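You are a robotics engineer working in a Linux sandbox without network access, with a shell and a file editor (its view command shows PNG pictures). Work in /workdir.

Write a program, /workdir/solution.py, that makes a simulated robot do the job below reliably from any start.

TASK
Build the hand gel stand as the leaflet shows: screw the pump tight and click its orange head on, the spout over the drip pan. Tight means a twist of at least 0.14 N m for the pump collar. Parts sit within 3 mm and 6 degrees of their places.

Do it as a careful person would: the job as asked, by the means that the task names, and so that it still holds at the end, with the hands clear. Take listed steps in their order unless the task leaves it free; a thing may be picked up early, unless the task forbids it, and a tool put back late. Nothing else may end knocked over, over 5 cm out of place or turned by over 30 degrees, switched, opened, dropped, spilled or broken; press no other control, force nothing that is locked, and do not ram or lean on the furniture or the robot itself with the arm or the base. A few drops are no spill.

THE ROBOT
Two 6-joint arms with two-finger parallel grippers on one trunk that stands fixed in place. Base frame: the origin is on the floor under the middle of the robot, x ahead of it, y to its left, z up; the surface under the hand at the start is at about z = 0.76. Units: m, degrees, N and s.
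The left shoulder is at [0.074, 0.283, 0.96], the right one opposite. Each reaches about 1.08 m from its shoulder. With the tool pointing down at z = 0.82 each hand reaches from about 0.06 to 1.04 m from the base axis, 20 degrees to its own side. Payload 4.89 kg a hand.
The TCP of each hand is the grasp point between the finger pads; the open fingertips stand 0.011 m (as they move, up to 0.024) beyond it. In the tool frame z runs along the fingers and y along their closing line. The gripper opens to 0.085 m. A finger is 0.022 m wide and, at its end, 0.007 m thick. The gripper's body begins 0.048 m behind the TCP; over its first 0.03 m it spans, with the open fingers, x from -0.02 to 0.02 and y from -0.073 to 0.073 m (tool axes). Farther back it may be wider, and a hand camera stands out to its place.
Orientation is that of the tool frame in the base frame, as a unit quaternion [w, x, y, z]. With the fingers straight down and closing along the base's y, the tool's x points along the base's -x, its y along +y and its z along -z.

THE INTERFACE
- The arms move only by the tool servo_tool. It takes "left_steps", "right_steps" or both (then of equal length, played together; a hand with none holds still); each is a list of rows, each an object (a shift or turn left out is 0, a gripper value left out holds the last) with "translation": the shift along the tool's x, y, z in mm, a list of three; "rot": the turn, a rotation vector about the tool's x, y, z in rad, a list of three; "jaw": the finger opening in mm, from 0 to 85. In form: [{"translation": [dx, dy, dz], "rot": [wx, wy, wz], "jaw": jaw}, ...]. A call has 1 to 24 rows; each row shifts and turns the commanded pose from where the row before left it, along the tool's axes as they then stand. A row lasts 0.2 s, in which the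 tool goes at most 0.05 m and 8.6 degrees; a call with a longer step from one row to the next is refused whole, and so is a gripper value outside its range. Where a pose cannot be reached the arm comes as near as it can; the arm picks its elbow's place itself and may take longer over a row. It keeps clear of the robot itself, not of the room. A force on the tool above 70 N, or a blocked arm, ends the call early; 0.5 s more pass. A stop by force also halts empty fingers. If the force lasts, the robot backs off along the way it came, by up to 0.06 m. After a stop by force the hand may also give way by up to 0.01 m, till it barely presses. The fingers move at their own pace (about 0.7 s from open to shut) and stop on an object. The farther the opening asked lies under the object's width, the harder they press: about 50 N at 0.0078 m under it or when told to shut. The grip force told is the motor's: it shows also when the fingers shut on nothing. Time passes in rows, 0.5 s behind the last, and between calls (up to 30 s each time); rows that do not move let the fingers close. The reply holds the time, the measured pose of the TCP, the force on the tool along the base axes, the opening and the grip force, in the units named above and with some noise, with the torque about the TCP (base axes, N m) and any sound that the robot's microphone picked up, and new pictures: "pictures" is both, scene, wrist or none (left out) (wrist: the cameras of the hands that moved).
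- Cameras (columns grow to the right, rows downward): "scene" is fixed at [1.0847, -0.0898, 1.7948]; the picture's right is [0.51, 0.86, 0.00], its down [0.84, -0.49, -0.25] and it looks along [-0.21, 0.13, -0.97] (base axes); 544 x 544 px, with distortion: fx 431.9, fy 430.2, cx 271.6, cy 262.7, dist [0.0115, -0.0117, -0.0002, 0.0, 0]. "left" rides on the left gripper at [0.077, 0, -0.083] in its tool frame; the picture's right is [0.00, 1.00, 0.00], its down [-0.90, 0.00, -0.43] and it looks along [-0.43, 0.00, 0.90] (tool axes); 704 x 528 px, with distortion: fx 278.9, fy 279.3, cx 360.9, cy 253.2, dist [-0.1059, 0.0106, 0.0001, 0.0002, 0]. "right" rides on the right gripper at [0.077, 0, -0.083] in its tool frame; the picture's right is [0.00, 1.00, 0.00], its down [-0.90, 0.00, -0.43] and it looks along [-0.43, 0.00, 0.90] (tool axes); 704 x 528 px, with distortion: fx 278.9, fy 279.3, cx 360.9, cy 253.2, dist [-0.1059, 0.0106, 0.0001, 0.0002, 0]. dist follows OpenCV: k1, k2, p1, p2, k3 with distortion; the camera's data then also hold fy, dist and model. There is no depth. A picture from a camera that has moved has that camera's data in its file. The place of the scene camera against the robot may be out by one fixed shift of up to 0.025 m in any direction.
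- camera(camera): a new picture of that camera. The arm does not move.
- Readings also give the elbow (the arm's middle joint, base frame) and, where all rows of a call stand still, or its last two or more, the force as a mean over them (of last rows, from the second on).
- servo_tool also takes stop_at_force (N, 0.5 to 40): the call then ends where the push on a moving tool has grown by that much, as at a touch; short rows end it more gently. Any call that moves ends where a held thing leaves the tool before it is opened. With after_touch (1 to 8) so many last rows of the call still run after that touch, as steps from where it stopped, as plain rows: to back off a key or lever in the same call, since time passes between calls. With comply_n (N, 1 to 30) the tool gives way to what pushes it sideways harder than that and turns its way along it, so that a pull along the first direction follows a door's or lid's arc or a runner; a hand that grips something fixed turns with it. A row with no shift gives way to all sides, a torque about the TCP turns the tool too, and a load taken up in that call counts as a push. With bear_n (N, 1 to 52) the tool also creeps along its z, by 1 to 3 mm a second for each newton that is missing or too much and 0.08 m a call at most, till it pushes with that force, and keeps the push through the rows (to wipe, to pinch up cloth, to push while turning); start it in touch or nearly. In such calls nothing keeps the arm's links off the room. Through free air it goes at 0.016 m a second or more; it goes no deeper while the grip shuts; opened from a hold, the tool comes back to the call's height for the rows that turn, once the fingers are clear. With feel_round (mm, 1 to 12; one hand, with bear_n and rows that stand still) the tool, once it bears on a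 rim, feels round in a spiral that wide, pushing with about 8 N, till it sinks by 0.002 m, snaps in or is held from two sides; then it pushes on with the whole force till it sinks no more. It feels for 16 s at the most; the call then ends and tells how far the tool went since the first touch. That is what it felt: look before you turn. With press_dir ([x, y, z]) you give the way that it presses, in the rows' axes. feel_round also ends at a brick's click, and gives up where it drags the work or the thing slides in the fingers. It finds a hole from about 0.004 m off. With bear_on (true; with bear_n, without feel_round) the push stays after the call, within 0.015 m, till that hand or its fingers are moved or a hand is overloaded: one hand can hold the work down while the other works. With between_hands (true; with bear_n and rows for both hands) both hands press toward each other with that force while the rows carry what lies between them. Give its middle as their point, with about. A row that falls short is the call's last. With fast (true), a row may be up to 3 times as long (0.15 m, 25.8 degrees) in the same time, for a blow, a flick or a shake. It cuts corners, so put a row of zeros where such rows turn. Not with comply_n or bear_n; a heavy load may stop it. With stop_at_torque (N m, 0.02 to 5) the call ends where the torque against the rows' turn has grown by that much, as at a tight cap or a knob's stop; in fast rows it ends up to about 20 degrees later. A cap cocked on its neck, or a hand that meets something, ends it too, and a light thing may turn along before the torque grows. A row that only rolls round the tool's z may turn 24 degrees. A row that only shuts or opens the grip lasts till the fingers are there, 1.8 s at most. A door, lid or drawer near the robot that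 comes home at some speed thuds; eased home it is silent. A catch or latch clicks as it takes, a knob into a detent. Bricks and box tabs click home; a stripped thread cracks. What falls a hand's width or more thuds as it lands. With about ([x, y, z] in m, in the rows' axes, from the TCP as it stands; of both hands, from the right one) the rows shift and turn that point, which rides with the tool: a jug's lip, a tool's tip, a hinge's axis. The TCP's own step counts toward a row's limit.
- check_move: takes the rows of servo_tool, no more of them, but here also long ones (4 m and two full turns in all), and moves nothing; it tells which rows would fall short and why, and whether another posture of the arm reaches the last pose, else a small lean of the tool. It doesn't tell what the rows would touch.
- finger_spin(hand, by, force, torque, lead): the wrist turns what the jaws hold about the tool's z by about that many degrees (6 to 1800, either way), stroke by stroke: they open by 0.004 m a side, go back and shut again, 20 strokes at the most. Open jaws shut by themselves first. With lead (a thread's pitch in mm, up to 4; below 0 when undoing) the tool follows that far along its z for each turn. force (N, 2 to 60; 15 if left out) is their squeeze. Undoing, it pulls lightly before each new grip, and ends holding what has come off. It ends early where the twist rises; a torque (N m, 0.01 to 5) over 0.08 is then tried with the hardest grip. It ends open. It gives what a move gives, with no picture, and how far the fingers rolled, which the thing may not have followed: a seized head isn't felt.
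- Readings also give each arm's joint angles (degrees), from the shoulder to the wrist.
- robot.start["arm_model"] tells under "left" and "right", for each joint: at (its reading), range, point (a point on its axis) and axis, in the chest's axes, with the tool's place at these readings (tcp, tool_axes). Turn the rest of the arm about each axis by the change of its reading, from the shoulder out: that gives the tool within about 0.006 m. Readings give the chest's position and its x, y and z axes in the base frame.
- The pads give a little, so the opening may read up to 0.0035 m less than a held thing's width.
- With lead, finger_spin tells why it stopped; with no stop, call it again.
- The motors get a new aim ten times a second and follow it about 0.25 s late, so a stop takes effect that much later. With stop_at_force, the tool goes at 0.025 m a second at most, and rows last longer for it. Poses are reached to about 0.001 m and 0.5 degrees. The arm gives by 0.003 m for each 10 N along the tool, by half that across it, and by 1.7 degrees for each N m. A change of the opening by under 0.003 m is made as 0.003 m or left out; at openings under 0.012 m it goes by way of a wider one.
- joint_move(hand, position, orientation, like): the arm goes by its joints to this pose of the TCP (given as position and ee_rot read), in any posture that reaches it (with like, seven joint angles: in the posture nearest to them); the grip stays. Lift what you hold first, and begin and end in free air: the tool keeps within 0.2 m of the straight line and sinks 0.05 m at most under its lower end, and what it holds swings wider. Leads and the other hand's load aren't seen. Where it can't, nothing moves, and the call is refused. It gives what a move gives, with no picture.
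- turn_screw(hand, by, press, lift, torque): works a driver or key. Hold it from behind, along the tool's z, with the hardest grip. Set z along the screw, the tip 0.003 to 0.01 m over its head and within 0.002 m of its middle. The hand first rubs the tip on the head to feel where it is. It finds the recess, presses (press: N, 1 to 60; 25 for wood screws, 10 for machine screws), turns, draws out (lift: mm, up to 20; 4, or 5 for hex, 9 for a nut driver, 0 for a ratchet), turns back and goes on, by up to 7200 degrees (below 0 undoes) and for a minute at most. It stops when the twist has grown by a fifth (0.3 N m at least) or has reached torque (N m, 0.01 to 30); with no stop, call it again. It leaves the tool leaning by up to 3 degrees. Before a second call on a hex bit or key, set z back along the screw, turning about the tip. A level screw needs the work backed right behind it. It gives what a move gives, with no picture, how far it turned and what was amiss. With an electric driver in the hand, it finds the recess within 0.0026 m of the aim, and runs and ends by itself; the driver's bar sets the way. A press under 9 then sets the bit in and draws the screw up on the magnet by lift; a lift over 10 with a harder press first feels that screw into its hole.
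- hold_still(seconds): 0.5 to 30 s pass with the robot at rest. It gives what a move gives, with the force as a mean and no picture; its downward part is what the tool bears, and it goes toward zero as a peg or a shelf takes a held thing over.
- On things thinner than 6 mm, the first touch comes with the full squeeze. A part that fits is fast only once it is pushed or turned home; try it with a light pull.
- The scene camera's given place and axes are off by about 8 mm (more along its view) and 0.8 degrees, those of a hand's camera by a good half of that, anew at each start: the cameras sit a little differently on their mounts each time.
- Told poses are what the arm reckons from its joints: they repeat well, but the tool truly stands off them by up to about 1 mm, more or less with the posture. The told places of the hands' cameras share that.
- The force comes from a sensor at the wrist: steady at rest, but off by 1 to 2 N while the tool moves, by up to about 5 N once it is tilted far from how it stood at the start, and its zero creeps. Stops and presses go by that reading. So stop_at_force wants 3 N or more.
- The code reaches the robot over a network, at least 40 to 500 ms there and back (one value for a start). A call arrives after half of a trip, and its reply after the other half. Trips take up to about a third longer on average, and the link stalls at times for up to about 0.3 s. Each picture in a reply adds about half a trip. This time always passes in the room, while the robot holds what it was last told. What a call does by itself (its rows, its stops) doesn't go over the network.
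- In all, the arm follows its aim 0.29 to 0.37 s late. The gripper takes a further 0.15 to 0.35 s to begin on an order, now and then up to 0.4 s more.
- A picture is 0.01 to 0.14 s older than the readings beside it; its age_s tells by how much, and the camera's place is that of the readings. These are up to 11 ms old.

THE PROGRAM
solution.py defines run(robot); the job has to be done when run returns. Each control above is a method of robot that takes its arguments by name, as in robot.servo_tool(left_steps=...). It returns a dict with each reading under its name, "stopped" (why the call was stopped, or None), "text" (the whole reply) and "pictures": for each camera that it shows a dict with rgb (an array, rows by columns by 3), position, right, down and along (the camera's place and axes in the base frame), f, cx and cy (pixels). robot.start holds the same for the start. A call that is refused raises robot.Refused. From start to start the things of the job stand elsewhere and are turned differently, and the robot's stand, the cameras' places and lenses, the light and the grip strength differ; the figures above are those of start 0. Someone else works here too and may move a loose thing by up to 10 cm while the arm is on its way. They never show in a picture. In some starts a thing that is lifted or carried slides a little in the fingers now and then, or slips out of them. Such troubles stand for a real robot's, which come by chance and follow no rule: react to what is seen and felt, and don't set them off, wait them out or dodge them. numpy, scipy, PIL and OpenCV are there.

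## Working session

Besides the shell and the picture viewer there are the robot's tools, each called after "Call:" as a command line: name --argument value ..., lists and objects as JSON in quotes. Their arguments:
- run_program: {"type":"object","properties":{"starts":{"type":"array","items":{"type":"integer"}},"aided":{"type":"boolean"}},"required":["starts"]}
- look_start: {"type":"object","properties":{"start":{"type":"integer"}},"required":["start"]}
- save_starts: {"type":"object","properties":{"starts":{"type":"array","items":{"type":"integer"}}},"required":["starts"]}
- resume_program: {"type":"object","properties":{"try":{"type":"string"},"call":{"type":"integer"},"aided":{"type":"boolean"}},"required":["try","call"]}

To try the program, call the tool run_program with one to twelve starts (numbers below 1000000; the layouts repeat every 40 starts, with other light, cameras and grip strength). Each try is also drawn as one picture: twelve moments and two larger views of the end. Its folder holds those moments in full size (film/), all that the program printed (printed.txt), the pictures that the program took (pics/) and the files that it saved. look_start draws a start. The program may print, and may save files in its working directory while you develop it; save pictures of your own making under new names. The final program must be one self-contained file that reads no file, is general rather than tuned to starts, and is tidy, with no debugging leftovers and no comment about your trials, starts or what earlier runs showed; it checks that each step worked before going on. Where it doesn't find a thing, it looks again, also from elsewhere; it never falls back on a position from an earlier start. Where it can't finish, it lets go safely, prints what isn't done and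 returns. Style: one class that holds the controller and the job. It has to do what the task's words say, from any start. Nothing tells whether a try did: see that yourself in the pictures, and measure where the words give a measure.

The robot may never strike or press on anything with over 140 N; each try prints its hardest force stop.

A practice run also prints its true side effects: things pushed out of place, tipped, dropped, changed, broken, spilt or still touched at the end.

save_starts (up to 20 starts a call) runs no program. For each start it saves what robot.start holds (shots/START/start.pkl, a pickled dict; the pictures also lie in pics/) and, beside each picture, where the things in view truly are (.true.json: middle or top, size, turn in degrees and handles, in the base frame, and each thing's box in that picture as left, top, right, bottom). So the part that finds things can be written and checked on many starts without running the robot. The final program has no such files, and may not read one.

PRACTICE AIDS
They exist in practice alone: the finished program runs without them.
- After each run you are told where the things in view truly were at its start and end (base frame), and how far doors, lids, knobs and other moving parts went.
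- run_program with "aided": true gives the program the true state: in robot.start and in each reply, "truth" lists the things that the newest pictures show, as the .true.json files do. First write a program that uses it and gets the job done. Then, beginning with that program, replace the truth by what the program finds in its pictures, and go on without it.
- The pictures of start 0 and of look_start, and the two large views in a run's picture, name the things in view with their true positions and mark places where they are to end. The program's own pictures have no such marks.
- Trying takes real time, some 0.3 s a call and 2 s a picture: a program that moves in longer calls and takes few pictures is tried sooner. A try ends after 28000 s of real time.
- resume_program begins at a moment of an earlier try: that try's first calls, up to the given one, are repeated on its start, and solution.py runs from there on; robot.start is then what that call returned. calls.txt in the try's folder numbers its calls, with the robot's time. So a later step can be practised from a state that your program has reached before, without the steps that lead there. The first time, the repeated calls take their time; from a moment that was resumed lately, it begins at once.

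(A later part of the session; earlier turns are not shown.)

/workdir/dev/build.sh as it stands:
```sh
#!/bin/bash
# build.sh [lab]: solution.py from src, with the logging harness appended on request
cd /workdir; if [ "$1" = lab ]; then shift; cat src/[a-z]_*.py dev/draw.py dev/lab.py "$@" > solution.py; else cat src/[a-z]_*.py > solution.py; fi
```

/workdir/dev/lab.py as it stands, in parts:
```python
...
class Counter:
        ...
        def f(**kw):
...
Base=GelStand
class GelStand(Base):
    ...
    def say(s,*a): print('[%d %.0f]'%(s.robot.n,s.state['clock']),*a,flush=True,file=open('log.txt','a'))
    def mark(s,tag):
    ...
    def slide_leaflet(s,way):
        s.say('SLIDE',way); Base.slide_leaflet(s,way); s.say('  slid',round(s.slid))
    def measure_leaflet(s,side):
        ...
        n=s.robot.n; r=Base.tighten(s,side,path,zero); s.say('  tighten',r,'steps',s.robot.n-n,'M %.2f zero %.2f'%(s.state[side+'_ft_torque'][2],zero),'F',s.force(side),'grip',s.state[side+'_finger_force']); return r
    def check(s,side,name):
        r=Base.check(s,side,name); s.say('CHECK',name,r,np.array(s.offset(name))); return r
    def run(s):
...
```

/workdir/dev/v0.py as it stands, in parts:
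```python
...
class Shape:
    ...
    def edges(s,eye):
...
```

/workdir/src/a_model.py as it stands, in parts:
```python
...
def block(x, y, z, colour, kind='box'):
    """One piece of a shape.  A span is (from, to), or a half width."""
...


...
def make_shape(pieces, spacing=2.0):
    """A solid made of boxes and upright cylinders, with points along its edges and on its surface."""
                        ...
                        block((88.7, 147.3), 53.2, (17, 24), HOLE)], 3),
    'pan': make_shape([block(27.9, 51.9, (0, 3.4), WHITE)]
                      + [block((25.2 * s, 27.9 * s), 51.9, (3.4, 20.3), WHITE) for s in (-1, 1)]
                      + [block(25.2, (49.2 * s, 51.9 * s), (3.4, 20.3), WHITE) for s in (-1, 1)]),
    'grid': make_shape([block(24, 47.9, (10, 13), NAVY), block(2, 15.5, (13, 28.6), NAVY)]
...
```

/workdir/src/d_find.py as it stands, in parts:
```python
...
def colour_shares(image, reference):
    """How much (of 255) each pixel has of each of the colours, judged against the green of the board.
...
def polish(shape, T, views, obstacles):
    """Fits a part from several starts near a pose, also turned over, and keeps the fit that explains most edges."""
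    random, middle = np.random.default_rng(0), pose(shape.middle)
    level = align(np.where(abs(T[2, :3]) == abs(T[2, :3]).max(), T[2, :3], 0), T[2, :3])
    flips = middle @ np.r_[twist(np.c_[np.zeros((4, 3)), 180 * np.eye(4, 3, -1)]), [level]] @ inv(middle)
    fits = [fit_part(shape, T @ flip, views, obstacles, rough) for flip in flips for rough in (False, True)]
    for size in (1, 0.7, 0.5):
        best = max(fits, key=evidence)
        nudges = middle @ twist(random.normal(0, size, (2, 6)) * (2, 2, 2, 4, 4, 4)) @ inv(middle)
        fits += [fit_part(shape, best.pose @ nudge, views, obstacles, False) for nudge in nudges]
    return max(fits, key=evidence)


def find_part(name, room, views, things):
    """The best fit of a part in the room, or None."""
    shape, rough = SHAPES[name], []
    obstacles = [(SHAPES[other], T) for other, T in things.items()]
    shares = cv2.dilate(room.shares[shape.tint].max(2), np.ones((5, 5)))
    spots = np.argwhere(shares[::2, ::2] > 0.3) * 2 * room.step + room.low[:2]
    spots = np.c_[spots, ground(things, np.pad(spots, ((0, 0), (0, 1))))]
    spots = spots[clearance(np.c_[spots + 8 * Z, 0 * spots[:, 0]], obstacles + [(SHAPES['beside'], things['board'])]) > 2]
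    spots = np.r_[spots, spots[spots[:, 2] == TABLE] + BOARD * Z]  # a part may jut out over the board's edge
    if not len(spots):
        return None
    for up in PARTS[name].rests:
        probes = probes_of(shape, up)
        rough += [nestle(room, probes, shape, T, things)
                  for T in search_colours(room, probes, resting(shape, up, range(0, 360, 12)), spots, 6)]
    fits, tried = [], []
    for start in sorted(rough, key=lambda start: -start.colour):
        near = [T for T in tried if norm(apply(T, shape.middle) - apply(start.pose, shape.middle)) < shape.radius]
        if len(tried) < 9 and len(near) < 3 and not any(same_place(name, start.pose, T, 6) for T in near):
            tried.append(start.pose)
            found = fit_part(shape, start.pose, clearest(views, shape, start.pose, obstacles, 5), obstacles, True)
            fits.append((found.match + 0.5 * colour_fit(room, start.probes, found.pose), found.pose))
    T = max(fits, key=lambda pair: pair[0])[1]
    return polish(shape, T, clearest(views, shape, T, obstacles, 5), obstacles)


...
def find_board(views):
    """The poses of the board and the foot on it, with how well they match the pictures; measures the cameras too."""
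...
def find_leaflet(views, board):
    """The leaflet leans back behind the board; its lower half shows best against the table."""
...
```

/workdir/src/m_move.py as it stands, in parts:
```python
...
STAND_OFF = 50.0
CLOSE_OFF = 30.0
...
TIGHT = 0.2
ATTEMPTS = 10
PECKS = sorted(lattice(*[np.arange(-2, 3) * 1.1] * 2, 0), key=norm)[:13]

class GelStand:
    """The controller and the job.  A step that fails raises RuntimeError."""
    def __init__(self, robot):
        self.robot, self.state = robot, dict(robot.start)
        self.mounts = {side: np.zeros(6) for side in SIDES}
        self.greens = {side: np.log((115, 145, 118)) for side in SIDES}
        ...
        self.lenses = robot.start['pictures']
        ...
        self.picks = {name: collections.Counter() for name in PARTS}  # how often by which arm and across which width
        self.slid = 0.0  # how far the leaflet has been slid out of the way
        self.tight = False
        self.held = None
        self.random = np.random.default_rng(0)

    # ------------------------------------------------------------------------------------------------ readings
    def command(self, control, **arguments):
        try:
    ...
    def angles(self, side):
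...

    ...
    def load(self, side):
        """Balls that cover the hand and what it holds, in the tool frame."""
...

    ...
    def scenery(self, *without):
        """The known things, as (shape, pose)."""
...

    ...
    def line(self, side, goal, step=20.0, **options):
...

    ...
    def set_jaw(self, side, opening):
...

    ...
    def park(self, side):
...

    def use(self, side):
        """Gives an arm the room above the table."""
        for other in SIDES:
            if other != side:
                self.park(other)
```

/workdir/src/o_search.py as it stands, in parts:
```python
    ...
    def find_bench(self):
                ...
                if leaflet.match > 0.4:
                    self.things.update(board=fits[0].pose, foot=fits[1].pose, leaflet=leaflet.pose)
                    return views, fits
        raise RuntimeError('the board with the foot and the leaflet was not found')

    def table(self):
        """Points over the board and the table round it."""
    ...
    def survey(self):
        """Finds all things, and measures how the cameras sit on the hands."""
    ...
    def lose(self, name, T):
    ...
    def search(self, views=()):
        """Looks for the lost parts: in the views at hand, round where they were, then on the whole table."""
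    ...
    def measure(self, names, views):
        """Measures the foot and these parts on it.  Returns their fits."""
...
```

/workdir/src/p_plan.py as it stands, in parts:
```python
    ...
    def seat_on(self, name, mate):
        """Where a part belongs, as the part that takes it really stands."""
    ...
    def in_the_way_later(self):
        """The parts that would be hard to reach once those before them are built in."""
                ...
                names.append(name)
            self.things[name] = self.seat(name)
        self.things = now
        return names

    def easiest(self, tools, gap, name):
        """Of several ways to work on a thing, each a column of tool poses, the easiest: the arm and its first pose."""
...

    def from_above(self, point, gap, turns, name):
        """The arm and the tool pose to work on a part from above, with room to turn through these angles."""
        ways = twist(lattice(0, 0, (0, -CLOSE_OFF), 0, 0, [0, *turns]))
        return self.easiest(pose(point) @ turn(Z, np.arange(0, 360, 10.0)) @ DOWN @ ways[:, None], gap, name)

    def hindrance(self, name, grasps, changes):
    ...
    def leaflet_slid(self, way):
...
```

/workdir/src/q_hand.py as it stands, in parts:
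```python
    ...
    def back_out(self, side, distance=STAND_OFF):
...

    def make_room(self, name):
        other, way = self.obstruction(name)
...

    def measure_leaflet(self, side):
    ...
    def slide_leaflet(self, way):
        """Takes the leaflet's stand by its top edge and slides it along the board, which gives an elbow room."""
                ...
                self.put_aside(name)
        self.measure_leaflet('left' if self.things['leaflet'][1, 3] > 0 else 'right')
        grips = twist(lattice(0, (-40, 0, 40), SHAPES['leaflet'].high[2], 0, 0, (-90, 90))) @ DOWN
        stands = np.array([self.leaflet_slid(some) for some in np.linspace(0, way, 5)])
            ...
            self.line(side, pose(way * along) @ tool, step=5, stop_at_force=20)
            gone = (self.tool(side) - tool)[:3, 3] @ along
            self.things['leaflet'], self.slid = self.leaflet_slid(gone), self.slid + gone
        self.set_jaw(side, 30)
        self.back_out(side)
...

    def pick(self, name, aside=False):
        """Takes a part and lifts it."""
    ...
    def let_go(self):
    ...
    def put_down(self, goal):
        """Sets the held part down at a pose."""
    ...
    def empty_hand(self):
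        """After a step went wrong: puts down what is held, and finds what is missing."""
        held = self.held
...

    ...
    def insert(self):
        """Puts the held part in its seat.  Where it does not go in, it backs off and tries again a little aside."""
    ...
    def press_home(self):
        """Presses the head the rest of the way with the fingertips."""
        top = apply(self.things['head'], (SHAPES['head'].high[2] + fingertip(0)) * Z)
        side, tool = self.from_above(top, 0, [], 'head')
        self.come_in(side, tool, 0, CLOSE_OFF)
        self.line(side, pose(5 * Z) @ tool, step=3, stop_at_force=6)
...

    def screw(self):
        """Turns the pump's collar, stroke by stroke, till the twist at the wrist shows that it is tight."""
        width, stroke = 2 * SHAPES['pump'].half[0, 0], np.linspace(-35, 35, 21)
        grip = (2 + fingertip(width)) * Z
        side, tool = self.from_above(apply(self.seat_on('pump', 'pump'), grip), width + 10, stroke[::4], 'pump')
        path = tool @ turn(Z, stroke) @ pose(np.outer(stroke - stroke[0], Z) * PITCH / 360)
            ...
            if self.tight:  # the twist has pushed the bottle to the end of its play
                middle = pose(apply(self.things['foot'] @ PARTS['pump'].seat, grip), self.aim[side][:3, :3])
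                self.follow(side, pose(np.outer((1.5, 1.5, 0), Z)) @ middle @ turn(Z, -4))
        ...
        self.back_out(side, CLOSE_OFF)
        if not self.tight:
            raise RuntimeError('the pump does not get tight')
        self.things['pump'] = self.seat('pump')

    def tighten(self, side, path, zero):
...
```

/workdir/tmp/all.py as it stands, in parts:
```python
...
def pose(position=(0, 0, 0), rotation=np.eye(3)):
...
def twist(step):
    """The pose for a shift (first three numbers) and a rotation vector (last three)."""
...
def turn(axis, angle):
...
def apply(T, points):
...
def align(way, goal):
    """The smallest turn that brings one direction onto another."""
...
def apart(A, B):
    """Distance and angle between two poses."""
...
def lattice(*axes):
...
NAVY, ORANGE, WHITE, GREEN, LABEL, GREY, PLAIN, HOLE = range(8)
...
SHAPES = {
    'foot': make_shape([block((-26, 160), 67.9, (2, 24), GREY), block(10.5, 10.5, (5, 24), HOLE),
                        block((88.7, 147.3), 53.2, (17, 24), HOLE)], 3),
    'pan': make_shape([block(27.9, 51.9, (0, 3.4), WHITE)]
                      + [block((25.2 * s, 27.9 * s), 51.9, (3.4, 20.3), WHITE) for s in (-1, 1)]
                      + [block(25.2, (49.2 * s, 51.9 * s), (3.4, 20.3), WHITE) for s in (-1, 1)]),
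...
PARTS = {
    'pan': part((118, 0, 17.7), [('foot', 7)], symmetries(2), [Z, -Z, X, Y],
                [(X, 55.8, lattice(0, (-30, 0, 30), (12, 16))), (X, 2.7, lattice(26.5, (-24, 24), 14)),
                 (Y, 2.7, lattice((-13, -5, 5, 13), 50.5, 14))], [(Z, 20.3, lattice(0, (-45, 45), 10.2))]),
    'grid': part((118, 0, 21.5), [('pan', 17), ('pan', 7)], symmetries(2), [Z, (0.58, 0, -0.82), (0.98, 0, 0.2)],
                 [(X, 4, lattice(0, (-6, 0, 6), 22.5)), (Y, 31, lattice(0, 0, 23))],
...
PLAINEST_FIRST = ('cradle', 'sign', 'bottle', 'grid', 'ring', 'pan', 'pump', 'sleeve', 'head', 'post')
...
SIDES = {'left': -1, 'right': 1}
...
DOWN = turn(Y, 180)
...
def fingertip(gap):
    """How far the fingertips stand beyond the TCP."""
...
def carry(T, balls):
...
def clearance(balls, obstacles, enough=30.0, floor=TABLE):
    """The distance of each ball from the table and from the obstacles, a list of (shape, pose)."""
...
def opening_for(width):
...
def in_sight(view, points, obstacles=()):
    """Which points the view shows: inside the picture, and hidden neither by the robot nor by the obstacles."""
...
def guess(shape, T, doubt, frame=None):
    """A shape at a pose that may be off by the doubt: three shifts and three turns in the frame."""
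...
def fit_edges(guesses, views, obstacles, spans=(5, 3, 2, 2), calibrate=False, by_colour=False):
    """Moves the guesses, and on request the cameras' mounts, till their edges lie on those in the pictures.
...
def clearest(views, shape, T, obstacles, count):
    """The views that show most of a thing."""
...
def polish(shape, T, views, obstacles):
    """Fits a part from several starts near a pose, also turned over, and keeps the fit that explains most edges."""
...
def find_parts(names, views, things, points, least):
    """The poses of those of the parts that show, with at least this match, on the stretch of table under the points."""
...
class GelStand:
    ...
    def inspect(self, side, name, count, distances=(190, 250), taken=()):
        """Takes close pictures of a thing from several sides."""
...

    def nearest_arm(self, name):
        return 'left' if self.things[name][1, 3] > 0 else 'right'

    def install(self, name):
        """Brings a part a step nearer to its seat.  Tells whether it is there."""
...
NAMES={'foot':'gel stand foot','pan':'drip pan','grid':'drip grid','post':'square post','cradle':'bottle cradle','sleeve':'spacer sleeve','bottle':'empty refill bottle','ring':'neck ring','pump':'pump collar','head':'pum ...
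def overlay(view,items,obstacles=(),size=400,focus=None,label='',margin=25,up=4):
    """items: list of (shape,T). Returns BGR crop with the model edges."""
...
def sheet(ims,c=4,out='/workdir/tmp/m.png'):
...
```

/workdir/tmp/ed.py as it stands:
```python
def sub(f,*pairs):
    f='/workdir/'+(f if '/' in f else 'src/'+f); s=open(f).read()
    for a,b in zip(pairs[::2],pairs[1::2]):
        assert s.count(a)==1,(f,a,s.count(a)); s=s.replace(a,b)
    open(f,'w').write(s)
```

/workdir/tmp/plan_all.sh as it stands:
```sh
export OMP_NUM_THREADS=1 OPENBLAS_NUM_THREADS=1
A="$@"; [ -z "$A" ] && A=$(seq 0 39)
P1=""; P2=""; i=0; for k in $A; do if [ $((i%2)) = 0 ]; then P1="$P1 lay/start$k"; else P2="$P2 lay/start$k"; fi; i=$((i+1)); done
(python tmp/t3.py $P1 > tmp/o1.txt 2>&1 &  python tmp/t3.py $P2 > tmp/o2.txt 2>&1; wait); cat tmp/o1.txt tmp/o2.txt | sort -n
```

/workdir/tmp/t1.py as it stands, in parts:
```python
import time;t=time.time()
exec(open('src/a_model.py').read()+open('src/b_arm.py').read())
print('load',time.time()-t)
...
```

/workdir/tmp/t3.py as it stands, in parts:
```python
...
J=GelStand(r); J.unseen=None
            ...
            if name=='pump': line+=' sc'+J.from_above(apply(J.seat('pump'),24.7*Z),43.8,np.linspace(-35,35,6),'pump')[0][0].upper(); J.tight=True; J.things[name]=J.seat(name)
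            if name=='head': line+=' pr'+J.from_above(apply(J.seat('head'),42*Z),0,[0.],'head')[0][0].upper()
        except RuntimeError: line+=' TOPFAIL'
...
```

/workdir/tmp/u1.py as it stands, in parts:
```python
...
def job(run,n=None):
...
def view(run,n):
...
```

```bash
cd /workdir && cp -r src tmp/src_ctx7 && cat > src/r_job.py <<'EOF'

    # ----------------------------------------------------------------------------------------------- the steps
    def offset(self, name):
        """How far a part is from its seat: across, in height, and in degrees."""
        seat, T = self.seat(name), self.things[name]
        if name == 'pump':
            T = pose(T[:3, 3], align(Z, T[:3, 2])[:3, :3] @ seat[:3, :3])
        x, y, z = apply(T, SHAPES[name].middle) - apply(seat, SHAPES[name].middle)
        return np.hypot(x, y), z, apart(seat, T)[1]

    def check(self, name):
        """Looks at a part that may be in its seat, and tells whether it is."""
        twins = self.things[name] @ PARTS[name].same
        self.things[name] = min(twins, key=lambda T: sum(apart(T, self.seat(name))))
        if self.offset(name)[0] > 10:
            return False
        if name == 'pump':
            self.things[name] = pose(self.things[name][:3, 3], self.seat(name)[:3, :3])
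        views = self.inspect(self.working, name, 2)
        if self.measure([name], views)[name].match < 0.45:
            found = polish(SHAPES[name], self.things[name], views, self.scenery(name))
            if found.match < 0.55:
                return False
            self.things[name] = min(found.pose @ PARTS[name].same, key=lambda T: sum(apart(T, self.seat(name))))
        across, height, angle = self.offset(name)
        return across < 3.5 and -5 < height < (5 if name == 'post' else 2.5) and angle < 6

    def install(self, name):
        """Tells whether a part is in its seat; if it is not, takes it one leg of its way there."""
        if self.check(name):
            return True
        across, height, _ = self.offset(name)
        if name == 'head' and across < 4 and 0 < height < 9:
            self.press_home()
            if self.check(name):
                return True
        self.pick(name)
        if self.held.final:
            self.insert()
        else:
            self.put_down(self.held.goal)
        return False

    def put_aside(self, name):
        self.pick(name, aside=True)
        self.put_down(self.held.goal)
        return True

    def put_back(self, name):
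        """Tells whether the leaflet stands where it stood; if it does not, slides it back."""
        way = (self.leaflet_home - self.things[name])[:3, 3] @ self.things['board'][:3, 1]
        if abs(way) > 15:
            self.slide_leaflet(way)
        return abs(way) <= 15

    def insist(self, step, name, attempts):
        """Repeats a step till it tells that it is done."""
        for _ in range(attempts):
            try:
                self.empty_hand()
                self.search()
                if step(name):
                    return True
            except RuntimeError as trouble:
                print(f'At the {name}: {trouble}.')
        return False

    def build(self):
        self.survey()
        for name in self.in_the_way_later():
            self.insist(self.put_aside, name, 4)
        for name in PARTS:
            if not self.insist(self.install, name, 14):
                raise RuntimeError(f'the {name} could not be fitted')
            if name == 'pump' and not self.insist(self.screw, name, 3):
                raise RuntimeError('the pump does not get tight')
            self.built.append(name)

    def finish(self):
        """Leaves the leaflet where it stood, and the hands empty and clear of the stand."""
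        self.lost = {}
        if 'leaflet' in self.things and not self.insist(self.put_back, 'leaflet', 4):
            print('Not done: the leaflet is not back in its place.')
        with contextlib.suppress(RuntimeError):
            if self.held:
                self.line(self.held.side, pose(-400 * Z) @ self.aim[self.held.side], step=3, stop_at_force=4)
                self.let_go()
        for side in SIDES:
            with contextlib.suppress(RuntimeError):
                self.park(side)

    def run(self):
        try:
            self.build()
        except RuntimeError as trouble:
            print(f'Stopped: {trouble}.')
        self.finish()
        missing = [name for name in PARTS if name not in self.built]
        print('Not done: ' + ', '.join(missing) + '.' if missing else 'The stand is built.')


def run(robot):
    GelStand(robot).run()
EOF
python - <<'EOF'
exec(open('/workdir/tmp/ed.py').read())
sub('m_move.py',"ATTEMPTS = 10\n","",
"        self.slid = 0.0  # how far the leaflet has been slid out of the way\n","        self.leaflet_home = None\n        self.working = 'left'  # the arm that has the room above the table\n",
'''        """Gives an arm the room above the table."""
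''','''        """Gives an arm the room above the table."""
        self.working = side
''')
sub('o_search.py',"                    self.things.update(board=fits[0].pose, foot=fits[1].pose, leaflet=leaflet.pose)\n","                    self.things.update(board=fits[0].pose, foot=fits[1].pose, leaflet=leaflet.pose)\n                    self.leaflet_home = leaflet.pose\n")
sub('q_hand.py','''            gone = (self.tool(side) - tool)[:3, 3] @ along
            self.things['leaflet'], self.slid = self.leaflet_slid(gone), self.slid + gone
''','''            self.things['leaflet'] = self.leaflet_slid((self.tool(side) - tool)[:3, 3] @ along)
''',
'''        self.measure_leaflet('left' if self.things['leaflet'][1, 3] > 0 else 'right')
''','''        self.measure_leaflet(self.nearest_arm('leaflet'))
''',
'''    def make_room(self, name):''','''    def nearest_arm(self, name):
        return 'left' if self.things[name][1, 3] > 0 else 'right'

    def make_room(self, name):''',
'''        """After a step went wrong: puts down what is held, and finds what is missing."""''','''        """After a step went wrong: puts down what is held.  What has slipped out is in its seat or lost."""''',
'''            self.held = None
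            self.lose(held.name, self.tool(held.side) @ held.pose)
            self.line(held.side, pose(STAND_OFF * Z) @ self.aim[held.side], step=5, stop_at_force=10)
        self.search()
''','''            self.held, self.things[held.name] = None, self.tool(held.side) @ held.pose
            if self.offset(held.name)[0] < 15:
                self.things[held.name] = self.seat(held.name)
                self.set_jaw(held.side, opening_for(held.width))
                self.back_out(held.side)
            else:
                self.lose(held.name, self.things[held.name])
                self.line(held.side, pose(STAND_OFF * Z) @ self.aim[held.side], step=5, stop_at_force=10)
''',
'''        top = apply(self.things['head'], (SHAPES['head'].high[2] + fingertip(0)) * Z)
        side, tool = self.from_above(top, 0, [], 'head')
''','''        tilts = np.array([0, -10, 10, -20, 20])
        tips = turn(Y, tilts) @ pose(-np.outer(np.sign(tilts), X) * -9 - fingertip(0) * Z)
        side, tool = self.from_above(apply(self.things['head'], SHAPES['head'].high[2] * Z), 0, [], 'head', tips)
''',
'''    def screw(self):
        """Turns the pump's collar, stroke by stroke, till the twist at the wrist shows that it is tight."""
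        width, stroke = 2 * SHAPES['pump'].half[0, 0], np.linspace(-35, 35, 21)
''','''    def screw(self, name):
        """Turns the pump's collar, stroke by stroke.  Tells whether the twist at the wrist shows that it is tight."""
        if self.tight:
            return True
        width, stroke = 2 * SHAPES[name].half[0, 0], np.linspace(-35, 35, 21)
''',
"apply(self.seat_on('pump', 'pump'), grip), width + 10, stroke[::4], 'pump')","apply(self.seat_on(name, name), grip), width + 10, stroke[::4], name)",
"PARTS['pump'].seat, grip)","PARTS[name].seat, grip)",
'''        if not self.tight:
            raise RuntimeError('the pump does not get tight')
        self.things['pump'] = self.seat('pump')
''','''        self.things[name] = self.seat(name)
        return self.tight
''')
sub('p_plan.py','''    def from_above(self, point, gap, turns, name):
        """The arm and the tool pose to work on a part from above, with room to turn through these angles."""
        ways = twist(lattice(0, 0, (0, -CLOSE_OFF), 0, 0, [0, *turns]))
        return self.easiest(pose(point) @ turn(Z, np.arange(0, 360, 10.0)) @ DOWN @ ways[:, None], gap, name)
''','''    def from_above(self, point, gap, turns, name, leans=np.eye(4)[None]):
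        """The arm and the tool pose to work on a part from above, with room to turn through these angles."""
        tools = (pose(point) @ turn(Z, np.arange(0, 360, 10.0)) @ DOWN @ leans[:, None]).reshape(-1, 4, 4)
        return self.easiest(tools @ twist(lattice(0, 0, (0, -CLOSE_OFF), 0, 0, [0, *turns]))[:, None], gap, name)
''')
EOF
cat dev/lib.py | head -20
python - <<'EOF'
exec(open('/workdir/dev/lib.py').read())
tilts = np.array([0, -10, 10, -20, 20])
tips = turn(Y, tilts) @ pose(np.outer(np.sign(tilts), X) * 9 - fingertip(0) * Z)
for T in DOWN@tips:
    print(apply(T,lattice((-11,0,11),0,fingertip(0))).round(1).tolist())
EOF
```

```text
import glob,pickle,sys,time,json
sys.path[:0]=['/workdir/dev','/workdir/tmp']
_S=''.join(open(_f).read() for _f in sorted(glob.glob('/workdir/src/[a-z]_*.py'))+['/workdir/dev/draw.py']); open('/workdir/tmp/all.py','w').write(_S)
exec(compile(_S,'/workdir/tmp/all.py','exec'))
np.set_printoptions(precision=2,suppress=True,linewidth=160)
def load(path):
    d=pickle.load(open(path,'rb')); V=[SimpleNamespace(**v) for v in d['views'] if v['camera']!='scene']; M={c:np.zeros(6) for c in SIDES}; ref={c:np.log([115,145,118.]) for c in SIDES}
    for v in V:
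        v.carried=[]; v.mount=M[v.camera]; v.balls=v.balls.astype(float); v.colours,ref[v.camera]=colour_shares(v.image,ref[v.camera])
    return V,d['truth']
def paint(c): return np.clip(c[...,:4]@np.array([[255,60,0],[0,120,255],[255,255,255],[0,70,0]]),0,255).astype('u1')
[[11.0, 0.0, 0.0], [0.0, 0.0, 0.0], [-11.0, 0.0, 0.0]]
[[19.7, 0.0, 3.5], [8.9, 0.0, 1.6], [-2.0, 0.0, -0.3]]
[[2.0, 0.0, -0.3], [-8.9, 0.0, 1.6], [-19.7, 0.0, 3.5]]
[[18.8, 0.0, 6.8], [8.5, 0.0, 3.1], [-1.9, 0.0, -0.7]]
[[1.9, 0.0, -0.7], [-8.5, 0.0, 3.1], [-18.8, 0.0, 6.8]]
```

```bash
cd /workdir && python - <<'EOF'
exec(open('/workdir/tmp/ed.py').read())
sub('q_hand.py',"pose(-np.outer(np.sign(tilts), X) * -9 - fingertip(0) * Z)","pose(9 * np.outer(np.sign(tilts), X) - fingertip(0) * Z)")
sub('dev/lab.py',"s.say('  slid',round(s.slid))","s.say('  slid',(s.things['leaflet']-s.leaflet_home)[:3,3])",
"""    def check(s,side,name):
        r=Base.check(s,side,name); s.say('CHECK',name,r,np.array(s.offset(name))); return r""",
"""    def screw(s,name):
        s.mark('screw')
        try: return Base.screw(s,name)
        except RuntimeError as e: s.say('TROUBLE',e,[f.name for f in traceback.extract_tb(e.__traceback__)][1:]); raise
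    def put_back(s,name):
        s.mark('put back')
        try: return Base.put_back(s,name)
        except RuntimeError as e: s.say('TROUBLE',e,[f.name for f in traceback.extract_tb(e.__traceback__)][1:]); raise
    def check(s,name):
        n=s.robot.n; r=Base.check(s,name)
        if s.robot.n>n: s.say('CHECK',name,r,np.array(s.offset(name)))
        return r""")
sub('tmp/t3.py',"J.from_above(apply(J.seat('head'),42*Z),0,[0.],'head')","J.from_above(apply(J.seat('head'),18.4*Z),0,[],'head',turn(Y,np.array([0,-10,10,-20,20]))@pose(9*np.outer([0,-1,1,-1,1],X)-fingertip(0)*Z))")
EOF
bash tmp/plan_all.sh 1 14; head -30 runs/035_start14/log.txt | cut -c1-220; ls runs/035_start14/views | sort -n | tr '\n' ' '
```

```text
rss 176
rss 187
1: pa[le -225]L25>L12 grR21>L12 poR9 crR26>R16 slR15 boL11 riL25>L15 puR25>R16 scL heL15 prL siL10 16s
14:[le 135][si] (heR28) paR12 grR10 poR9 crR13 slR16 boR11 riL15 puR17 scR heR13 prR siR24>R15 16s
[70 225] FOUND pan [538.2 -27.1 786.6] err[-446.9  358.4   18.7]
[89 292]   review low ['pan 0.46/405']
[89 292] survey {'left': [1.2, -0.1, -11.3, -0.2, 0.4, -0.2], 'right': [-1.5, -3.7, -5.4, 0.1, 0.4, 0.4]} err[ 0.6 -0.1  0.5]
[89 292] MARK surveyed
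[89 292] early ['head']
[93 305] LOSE pan [538.5 -26.9 785.9] err[-446.6  358.6   18. ]
[93 305]   review low ['pan 0.24/154']
[114 364] FOUND pan [ 401.7 -178.7  788.3] err[-603.3  205.8   19.7]
[114 364]   locate head right 0.77/413 [988.8 -42.7 759.6] moved 0.3 tilt 0.8 err[ 1.   0.4 -0.3]
[118 379]   leg head right STAGE [ 857.3 -359.6  770.9] up [0. 0. 1.] w 9.2 cost 33 tilt 38>38 last 0.80/194 all 0.78 [ 0.1  0.1 -0.1 -0.2 -0.1 -0.1]
[120 386] STOPPED stopped in row 17 (right hand): the arm was blocked (upper arm on something outside); the commanded pose is now the measured one
[125 399] LOSE pump [770.7  15.1 787.4] err[11.3 13.2 -0.5]
[125 399]   review low ['pump 0.14/208']
[125 399] FOUND pump [757.7   2.9 786.7] err[-1.   1.7 -0.1]
[125 399]   locate head right 0.76/413 [989.  -42.6 759.2] moved 0.5 tilt 0.9 err[ 1.3  0.5 -0.7]
[128 407]   leg head right STAGE [ 857.3 -359.6  770.9] up [0. 0. 1.] w 9.2 cost 33 tilt 38>38 last 0.78/166 all 0.77 [ 0.2 -0.1 -0.  -0.2 -0.2 -0.1]
[130 413] STOPPED stopped in row 17 (right hand): the arm was blocked (upper arm on something outside); the commanded pose is now the measured one
[136 428]   locate head right 0.79/413 [988.7 -42.9 759.3] moved 0.4 tilt 1.1 err[ 1.   0.2 -0.6]
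[139 435]   leg head right STAGE [ 857.3 -359.6  770.9] up [0. 0. 1.] w 9.2 cost 33 tilt 38>38 last 0.80/167 all 0.80 [-0.   0.  -0.1 -0.2 -0.1 -0.1]
[141 442] STOPPED stopped in row 15 (right hand): the arm was blocked (upper arm on something outside); the commanded pose is now the measured one
[142 445] MARK pan
[142 445] TROUBLE there is no way to take the pan and fit it ['install', 'pick', 'plan', 'plan']
[142 445] MARK pan
[142 445] TROUBLE there is no way to take the pan and fit it ['install', 'pick', 'plan', 'plan']
[142 445] MARK pan
[142 445] TROUBLE there is no way to take the pan and fit it ['install', 'pick', 'plan', 'plan']
[142 445] MARK pan
[142 445] TROUBLE there is no way to take the pan and fit it ['install', 'pick', 'plan', 'plan']
[142 445] MARK pan
[142 445] TROUBLE there is no way to take the pan and fit it ['install', 'pick', 'plan', 'plan']
5.pkl 7.pkl 10.pkl 12.pkl 15.pkl 17.pkl 20.pkl 22.pkl 24.pkl 26.pkl 30.pkl 33.pkl 35.pkl 37.pkl 40.pkl 42.pkl 46.pkl 48.pkl 50.pkl 52.pkl 54.pkl 56.pkl 60.pkl 62.pkl 64.pkl 66.pkl 68.pkl 70.pkl 75.pkl 77.pkl 79.pkl 85.pkl 87.pkl 89.pkl 91.pkl 93.pkl 99.pkl 102.pkl 104.pkl 109.pkl 112.pkl 114.pkl 118.pkl 123.pkl 125.pkl 128.pkl 134.pkl 136.pkl 139.pkl 
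```

```bash
cd /workdir && cat > tmp/u7.py <<'EOF'
exec(open('/workdir/tmp/u1.py').read())
run='runs/035_start14'; J=job(run,89)
ns=[5,7,10,12,15,17,20,22,24,26,30,33,35,37,40,42,46,48,50,52,54,56,60,62,64,66,68,70]
V=[view(run,n) for n in ns]
tp=pickle.load(open('lay/start14/found.pkl','rb'))['pan']; print(tp)
P=apply(tp,SHAPES['pan'].skin+SHAPES['pan'].normal)
things={k:v for k,v in J.things.items() if k!='pan'}
ob=[(SHAPES[n],T) for n,T in things.items()]
ims=[]
for n,v in zip(ns,V):
    s=in_sight(v,P,ob).mean(); print(n,'%.2f'%s,'%.0f'%norm(v.told[:3,3]-tp[:3,3]),end=' | ')
    if s>.5: ims.append(overlay(v,[(SHAPES['pan'],tp)],ob,label=str(n),size=240))
sheet(ims,6,'tmp/m.png')
print(apply(inv(J.things['board']),tp[:3,3]))
for k,sl in (('first',V[:16]),('second',V[16:])):
    f=find_parts(['pan'],sl,things,J.table(),.3); print(k,f)
    g=polish(SHAPES['pan'],tp,clearest(sl,SHAPES['pan'],tp,ob,5),ob); print(g.match,g.seen,g.pose[:3,3])
EOF
python tmp/u7.py
```

```text
[[   0.95    0.31   -0.    995.67]
 [  -0.31    0.95    0.   -385.14]
 [   0.     -0.      1.    760.05]
 [   0.      0.      0.      1.  ]]
5 1.00 845 | 7 1.00 923 | 10 0.30 717 | 12 1.00 576 | 15 0.00 631 | 17 0.33 705 | 20 1.00 479 | 22 0.18 685 | 24 0.46 880 | 26 0.00 559 | 30 0.00 380 | 33 1.00 630 | 35 1.00 508 | 37 0.97 829 | 40 0.00 603 | 42 0.98 364 | 46 0.49 482 | 48 0.93 710 | 50 0.99 749 | 52 0.81 639 | 54 1.00 900 | 56 0.00 523 | 60 0.88 437 | 62 0.99 557 | 64 0.68 452 | 66 0.99 718 | 68 0.00 365 | 70 0.00 436 | [ 204.98 -254.99   -0.44]
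first {'pan': array([[  -0.87,    0.32,   -0.38, 1001.79],
       [   0.29,    0.95,    0.13, -388.23],
       [   0.4 ,   -0.  ,   -0.92,  786.03],
       [   0.  ,    0.  ,    0.  ,    1.  ]])}
0.7000152404874661 1593.0271634859873 [ 994.75 -384.91  761.6 ]
second {'pan': array([[  -0.93,   -0.32,    0.17, 1000.71],
       [   0.32,   -0.95,   -0.05, -386.9 ],
       [   0.18,    0.01,    0.98,  762.56],
       [   0.  ,    0.  ,    0.  ,    1.  ]])}
0.678955014238175 1123.6737936750453 [ 995.36 -384.54  760.89]
```

View /workdir/tmp/m.png

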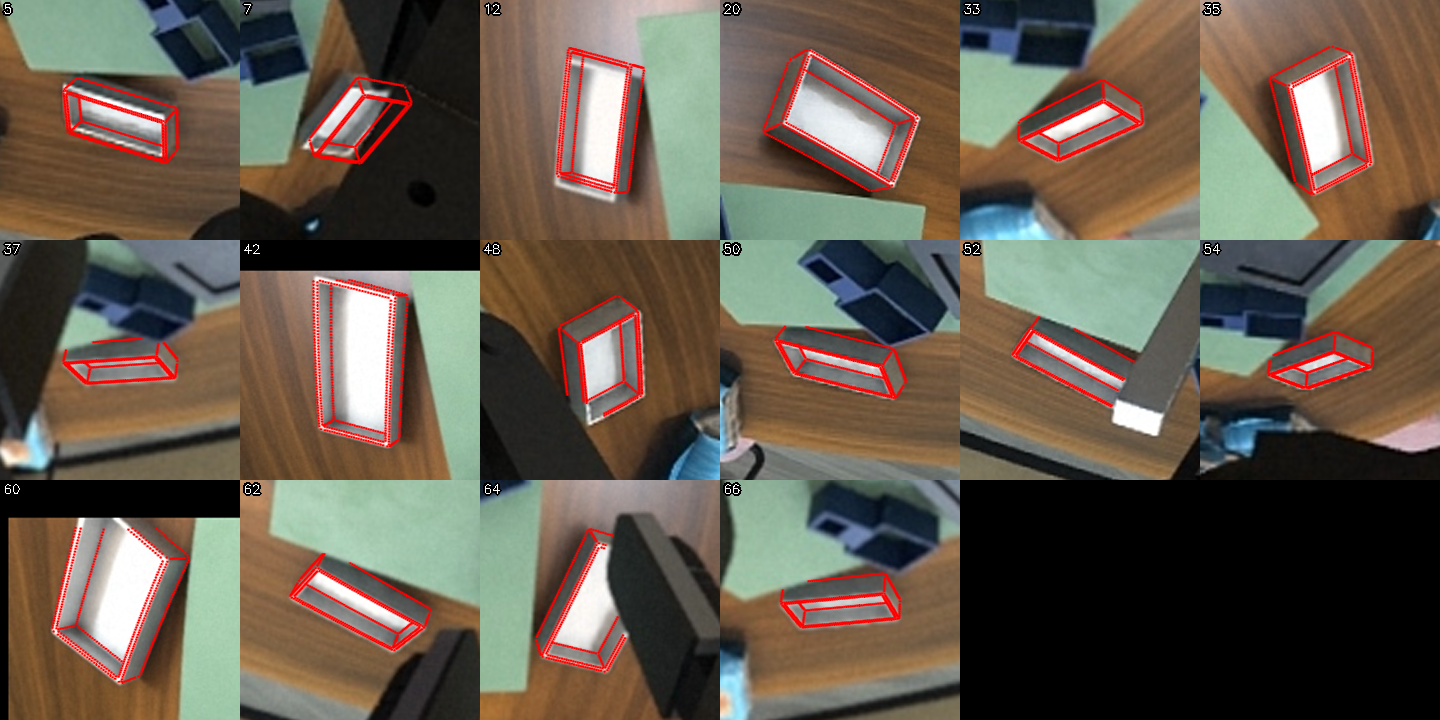

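```bash
cd /workdir && python - <<'EOF'
exec(open('/workdir/tmp/ed.py').read())
sub('d_find.py','''    """Fits a part from several starts near a pose, also turned over, and keeps the fit that explains most edges."""
    random, middle = np.random.default_rng(0), pose(shape.middle)
    level = align(np.where(abs(T[2, :3]) == abs(T[2, :3]).max(), T[2, :3], 0), T[2, :3])
    flips = middle @ np.r_[twist(np.c_[np.zeros((4, 3)), 180 * np.eye(4, 3, -1)]), [level]] @ inv(middle)
''','''    """Fits a part from several starts near a pose, also turned over and set level, and keeps the best fit."""
    random, middle, up = np.random.default_rng(0), pose(shape.middle), T[2, :3]
    flips = twist(np.c_[np.zeros((4, 3)), 180 * np.eye(4, 3, -1)])
    if abs(up).max() < 0.999:
        flips = np.r_[flips, align(np.where(abs(up) == abs(up).max(), up, 0), up) @ flips]
    flips = middle @ flips @ inv(middle)
''',
'''    spots = spots[clearance(np.c_[spots + 8 * Z, 0 * spots[:, 0]], obstacles + [(SHAPES['beside'], things['board'])]) > 2]
''','''    taken = obstacles + [(SHAPES['beside'], things['board']), (SHAPES['easel'], things['leaflet'])]
    spots = spots[clearance(np.pad(spots + 8 * Z, ((0, 0), (0, 1))), taken) > 2]
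''',
'''    return polish(shape, T, clearest(views, shape, T, obstacles, 5), obstacles)
''','''    found = polish(shape, T, clearest(views, shape, T, obstacles, 5), obstacles)
    return found if np.median(clearance(carry(found.pose, shape.balls), taken)) > -2 else None
''')
EOF
cat > tmp/u8.py <<'EOF'
exec(open('/workdir/tmp/u1.py').read())
# survey detection on the first 16 views of real runs
for run in sys.argv[1:]:
    t0=time.time()
    ns=sorted(int(f[:-4]) for f in os.listdir(run+'/views'))[:16]; V=[view(run,n) for n in ns]
    M={c:np.zeros(6) for c in SIDES}; ref={c:np.log([115,145,118.]) for c in SIDES}; tr={}
    for v in V:
        v.mount=M[v.camera]; v.colours,ref[v.camera]=colour_shares(v.image,ref[v.camera]); tr.update(v.truth)
    fits=find_board(V[:4]); leaf=find_leaflet(V[:4],fits[0].pose); things=dict(board=fits[0].pose,foot=fits[1].pose,leaflet=leaf.pose)
    fit_edges(fits,V,[(SHAPES['leaflet'],leaf.pose)],(9,7,5,3,2,2),calibrate=True); things.update(board=fits[0].pose,foot=fits[1].pose)
    post=guess(SHAPES['post'],things['board']@pose((-95,-150,11)),(1,1,.3,1,1,3)); fit_edges([post],V,[(SHAPES[n],T) for n,T in things.items()],(4,3,2,2)); things['post']=post.pose
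    pts=apply(things['board'],lattice(np.linspace(-290,270,15),np.linspace(-450,490,22),20))
    found=find_parts(PLAINEST_FIRST,V,things,pts,.55); al={**things,**found}
    def m(n):
        ob=[(SHAPES[o],T) for o,T in al.items() if o!=n]; g=guess(SHAPES[n],found[n],[.01]*6); fit_edges([g],clearest(V,g.shape,g.pose,ob,5),ob,(2,)); return '/%.0f'%(100*g.match)
    print(run,' '.join('%s %s'%(n[:2],'%.0f'%norm(apply(found[n],SHAPES[n].middle)-1000*np.array(tr[NAMES[n]]['centre']))+m(n) if n in found and NAMES[n] in tr else '--' if n not in found else '?') for n in PARTS if n!='post'),'%.0fs'%(time.time()-t0),flush=True)
EOF
export OMP_NUM_THREADS=1 OPENBLAS_NUM_THREADS=1; R=($(ls -d runs/035_start*)); (python tmp/u8.py ${R[@]:0:6} > tmp/o1.txt 2>&1 & python tmp/u8.py ${R[@]:6} > tmp/o2.txt 2>&1; wait); cat tmp/o1.txt tmp/o2.txt
```

```text
runs/035_start0 pa 1/82 gr 0/78 cr 1/79 sl 1/79 bo 1/75 ri 1/78 pu 0/82 he 1/70 si 1/76 37s
runs/035_start10 pa 1/83 gr 1/80 cr 1/85 sl 1/86 bo 2/80 ri 1/83 pu 1/81 he 2/77 si 1/80 29s
runs/035_start14 pa 8/59 gr 1/82 cr 1/79 sl 1/79 bo 1/78 ri 1/86 pu 1/82 he 1/77 si 1/75 32s
runs/035_start17 pa 1/73 gr 1/81 cr 1/86 sl 1/79 bo 2/79 ri 1/86 pu 1/85 he 1/76 si 1/76 24s
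runs/035_start18 pa 2/81 gr 1/86 cr 1/84 sl 1/84 bo 2/74 ri 1/88 pu 1/75 he 1/76 si 1/81 26s
runs/035_start2 pa 2/77 gr 1/81 cr 0/86 sl 0/88 bo 1/79 ri 1/86 pu 1/84 he 6/68 si 1/83 30s
runs/035_start21 pa 2/76 gr 3/81 cr 2/82 sl 2/90 bo 2/76 ri 1/82 pu 1/80 he 1/71 si 2/72 42s
runs/035_start25 pa 0/84 gr 0/80 cr 1/88 sl 1/82 bo 1/82 ri 1/79 pu 0/82 he 1/74 si 1/75 30s
runs/035_start39 pa 0/78 gr 1/77 cr 1/83 sl 0/86 bo 1/71 ri 0/83 pu 1/82 he 1/69 si 1/74 32s
runs/035_start5 pa 1/86 gr 1/79 cr 1/85 sl 1/88 bo 1/80 ri 1/90 pu 0/84 he 1/82 si 1/82 25s
runs/035_start8 pa 1/77 gr 1/80 cr 0/88 sl 1/83 bo 2/84 ri 1/83 pu 1/83 he 0/75 si 0/76 28s
runs/035_start9 pa 1/64 gr 1/81 cr 1/82 sl 1/84 bo 1/73 ri 1/87 pu 0/83 he 1/78 si 1/81 29s
```

```bash
cd /workdir && export OMP_NUM_THREADS=1 OPENBLAS_NUM_THREADS=1; cat > tmp/u9.py <<'EOF'
exec(open('/workdir/tmp/u1.py').read())
# pan detection alone, two tints
for path in sys.argv[1:]:
    if 'lay' in path:
        V,tr=load(path+'/survey.pkl')
    else:
        ns=sorted(int(f[:-4]) for f in os.listdir(path+'/views'))[:16]; V=[view(path,n) for n in ns]
        M={c:np.zeros(6) for c in SIDES}; ref={c:np.log([115,145,118.]) for c in SIDES}; tr={}
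        for v in V:
            v.mount=M[v.camera]; v.colours,ref[v.camera]=colour_shares(v.image,ref[v.camera]); tr.update(v.truth)
    al=pickle.load(open('lay/start'+path.split('start')[1]+'/found.pkl','rb'))
    fits=find_board(V[:4]); things=dict(al); del things['pan']
    fit_edges(fits,V,[(SHAPES['leaflet'],al['leaflet'])],(9,7,5,3,2,2),calibrate=True); things.update(board=fits[0].pose,foot=fits[1].pose)
    pts=apply(things['board'],lattice(np.linspace(-290,270,15),np.linspace(-450,490,22),20)); out=[]
    for tint in (WHITE,GREY):
        S=SHAPES['pan']; S.tint=tint; S.skin_colour[:]=tint
        f=find_parts(['pan'],V,things,pts,.3)
        if f:
            ob=[(SHAPES[o],T) for o,T in things.items()]; g=guess(S,f['pan'],[.01]*6); fit_edges([g],clearest(V,S,g.pose,ob,5),ob,(2,))
            out.append('%.0f/%.0f'%(norm(apply(f['pan'],S.middle)-apply(al['pan'],S.middle)),100*g.match))
        else: out.append('--')
    print(path.split('/')[0][0]+path.split('start')[1]+':',*out,end=' | ',flush=True)
EOF
R=($(ls -d runs/035_start* lay/start*)); (python tmp/u9.py ${R[@]:0:26} > tmp/o1.txt 2>&1 & python tmp/u9.py ${R[@]:26} > tmp/o2.txt 2>&1; wait); cat tmp/o1.txt tmp/o2.txt
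```

```text
l0: 0/82 0/82 | l1: 0/83 0/83 | l10: 0/91 0/91 | l11: 0/73 0/73 | l12: 0/85 1/85 | l13: 0/72 0/72 | l14: 0/71 0/71 | l15: 0/71 0/71 | l16: 0/80 0/80 | l17: 0/74 0/74 | l18: 0/84 0/84 | l19: 0/83 0/83 | l2: 0/80 0/80 | l20: 0/81 0/81 | l21: 0/84 0/84 | l22: 0/76 0/74 | l23: 0/83 0/83 | l24: 0/92 0/92 | l25: 0/81 0/81 | l26: 0/86 0/86 | l27: 3/78 3/78 | l28: 0/74 0/74 | l29: 0/85 0/85 | l3: 0/73 0/73 | l30: 0/89 0/89 | l31: 0/73 0/73 | l32: 0/81 0/81 | l33: 0/65 0/65 | l34: 0/79 0/79 | l35: 0/76 0/76 | l36: 0/80 0/80 | l37: 0/78 0/78 | l38: 0/70 0/72 | l39: 0/84 0/84 | l4: 0/66 0/68 | l5: 0/87 0/87 | l6: 0/82 0/79 | l7: 0/81 1/80 | l8: 0/76 0/76 | l9: 0/61 0/61 | r0: 0/82 0/82 | r10: 0/83 0/83 | r14: 7/59 1/73 | r17: 1/73 1/73 | r18: 0/81 0/81 | r2: 1/77 1/77 | r21: 0/76 0/76 | r25: 0/84 0/84 | r39: 0/78 0/78 | r5: 0/86 0/86 | r8: 1/77 1/77 | r9: 1/64 1/63 | 
```

```bash
cd /workdir && python - <<'EOF'
exec(open('/workdir/tmp/ed.py').read())
sub('a_model.py',"""    'pan': make_shape([block(27.9, 51.9, (0, 3.4), WHITE)]
                      + [block((25.2 * s, 27.9 * s), 51.9, (3.4, 20.3), WHITE) for s in (-1, 1)]
                      + [block(25.2, (49.2 * s, 51.9 * s), (3.4, 20.3), WHITE) for s in (-1, 1)]),""","""    'pan': make_shape([block(27.9, 51.9, (0, 3.4), GREY)]
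                      + [block((25.2 * s, 27.9 * s), 51.9, (3.4, 20.3), GREY) for s in (-1, 1)]
                      + [block(25.2, (49.2 * s, 51.9 * s), (3.4, 20.3), GREY) for s in (-1, 1)]),""")
EOF
grep -h "hold post" runs/035_start*/log.txt | cut -c1-200 | head -24; dev/build.sh lab; python -c "import ast;ast.parse(open('solution.py').read())"; ls dev/resume.txt
```

```text
[161 452]   hold post gap 20.1/19 | 0.70/140 [-0.2  0.1 -0.1  0.4  0.2  0.3] | 0.87/144 [-2.3  0.3  2.3  0.6  2.5  0.5] err[-1.7 -0.5  0.9]
[165 458]   hold post gap 20.1/19 | 0.71/143 [-0.1  0.1 -0.   0.1 -2.2  0. ] | 0.86/137 [ 0.5 -0.   1.2 -0.  -2.1  0.2] err[ 1.1 -0.4 -0.9]
[167 461]   hold post gap 20.1/19 | 0.84/135 [ 0.  -0.1  0.  -0.4  0.1 -0.1] | 0.83/136 [-0.2 -0.1  0.5 -0.4  0.1 -0.1] err[ 0.9  0.4 -0.8]
[130 337]   hold post gap 20.0/18 | 0.66/160 [-0.4  0.5 -0.2  0.2  0.5  0.2] | 0.85/163 [-1.5  0.6  3.1  0.3  2.4 -0. ] err[-3.2  0.4  1.9]
[134 342]   hold post gap 20.0/18 | 0.67/168 [-0.1  0.6 -0.   0.1 -1.1 -0.2] | 0.89/164 [ 0.1  0.5  1.6 -0.1 -2.2  0. ] err[ 0.4  0.6 -0.5]
[136 345]   hold post gap 20.0/18 | 0.81/165 [-0.2  0.  -0.1 -0.2  0.2 -0.6] | 0.85/151 [-3.1 -0.4  1.4 -0.4  1.2 -0.5] err[-0.1  1.1 -0.3]
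[132 334]   hold post gap 19.9/19 | 0.78/154 [-0.2  0.5 -0.  -0.1  0.3  0.5] | 0.87/157 [-2.3  0.6  1.2  0.2  2.5  0.6] err[-0.7 -0.4  0.2]
[136 339]   hold post gap 19.9/19 | 0.81/164 [ 0.   0.3  0.  -0.2 -1.7 -0.5] | 0.93/161 [ 0.8  0.2  1.  -0.2 -2.   0. ] err[ 1.7  0.1 -0.9]
[138 341]   hold post gap 19.9/18 | 0.81/158 [ 0.  -0.2  0.  -0.2 -0.1 -0.1] | 0.81/156 [ 0.  -0.2  0.1 -0.2 -0.1 -0.1] err[ 1.   0.2 -1.6]
[165 427]   hold post gap 20.1/17 | 0.59/166 [ 0.1  0.4  0.1 -0.1 -0.2  0.6] | 0.87/159 [-2.7  1.   3.1  0.5  0.9  0.1] err[-0.4  1.2  0.2]
[169 432]   hold post gap 20.1/18 | 0.75/158 [ 0.1  0.4  0.1  0.  -0.4 -0.5] | 0.90/155 [ 1.   0.4  1.4  0.1 -0.8  0.1] err[-0.5  0.8 -1.2]
[171 435]   hold post gap 20.1/18 | 0.84/154 [0.  0.4 0.  0.4 0.1 0.3] | 0.85/157 [-2.3  0.1  1.  -0.6  1.  -0.3] err[-0.2  0.5 -0.8]
[193 534]   hold post gap 20.0/19 | 0.74/150 [-0.5  0.6 -0.2  0.2  1.1  0.2] | 0.87/157 [-1.7  0.7  2.7  0.3  2.6  0.3] err[-2.5 -0.   0.9]
[197 540]   hold post gap 20.0/19 | 0.80/166 [-0.1  0.5 -0.1  0.1 -1.7 -0.8] | 0.89/163 [ 1.3  0.3  1.3  0.1 -2.2  0.1] err[ 0.1  0.1 -0.9]
[199 542]   hold post gap 20.0/19 | 0.79/163 [-0.   0.   0.  -0.4 -0.  -0.3] | 0.79/163 [-0.2  0.   0.3 -0.4 -0.  -0.3] err[ 0.1  0.9 -0.9]
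[138 346]   hold post gap 19.9/18 | 0.72/156 [-0.2  0.7 -0.1  0.4  0.2  0.3] | 0.83/163 [-2.2  0.8  1.1  0.7  2.5  0.4] err[-0.8  0.6 -0. ]
[143 353]   hold post gap 19.9/18 | 0.75/154 [-0.  -0.1  0.  -0.1  0.3 -0.1] | 0.84/155 [ 0.7 -0.   0.8  0.  -2.1  0.1] err[ 1.4  1.4 -0.3]
[146 357]   hold post gap 19.9/18 | 0.84/156 [ 0.1  0.   0.   0.1 -0.1  0.2] | 0.84/159 [-0.   0.1  0.1 -0.5 -0.1 -0.2] err[ 1.2  1.4 -1.2]
[232 682]   hold post gap 20.0/17 | 0.72/141 [-0.1  0.3 -0.   0.3  0.5  0.3] | 0.88/151 [-0.5  0.6  2.3  0.7  0.6  0.1] err[-0.9  0.3  2.2]
[236 688]   hold post gap 20.0/17 | 0.83/158 [-0.7  0.4 -0.3  0.  -0.  -0. ] | 0.90/159 [-1.1  0.3  1.  -0.1 -0.1  0.2] err[-0.6  0.4  1.7]
[238 692]   hold post gap 20.0/16 | 0.77/154 [-0.4 -0.2 -0.2 -0.3  0.2 -0.6] | 0.84/148 [-0.6 -0.3  1.8 -0.4  0.1  0.1] err[-0.7  1.2  2.1]
[267 765]   hold post gap 20.0/21 | 0.59/155 [-0.3  0.5 -0.1  0.2  0.6  0.5] | 0.76/138 [-2.2  0.4  4.   0.   1.2 -0.6] err[ 0.7 -0.1  0.4]
[271 771]   hold post gap 20.0/20 | 0.77/154 [ 0.3  0.6  0.2  0.4 -0.7 -0.2] | 0.90/157 [ 1.9  0.5  1.3  0.5 -1.2  0.3] err[ 0.1 -0.  -0.7]
[273 774]   hold post gap 20.0/21 | 0.86/160 [ 0.1 -0.   0.1 -0.3  0.1 -0.2] | 0.85/157 [-0.1 -0.   0.5 -0.3  0.1 -0.1] err[-0.2  0.3 -0.5]ls: cannot access 'dev/resume.txt': No such file or directory
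```

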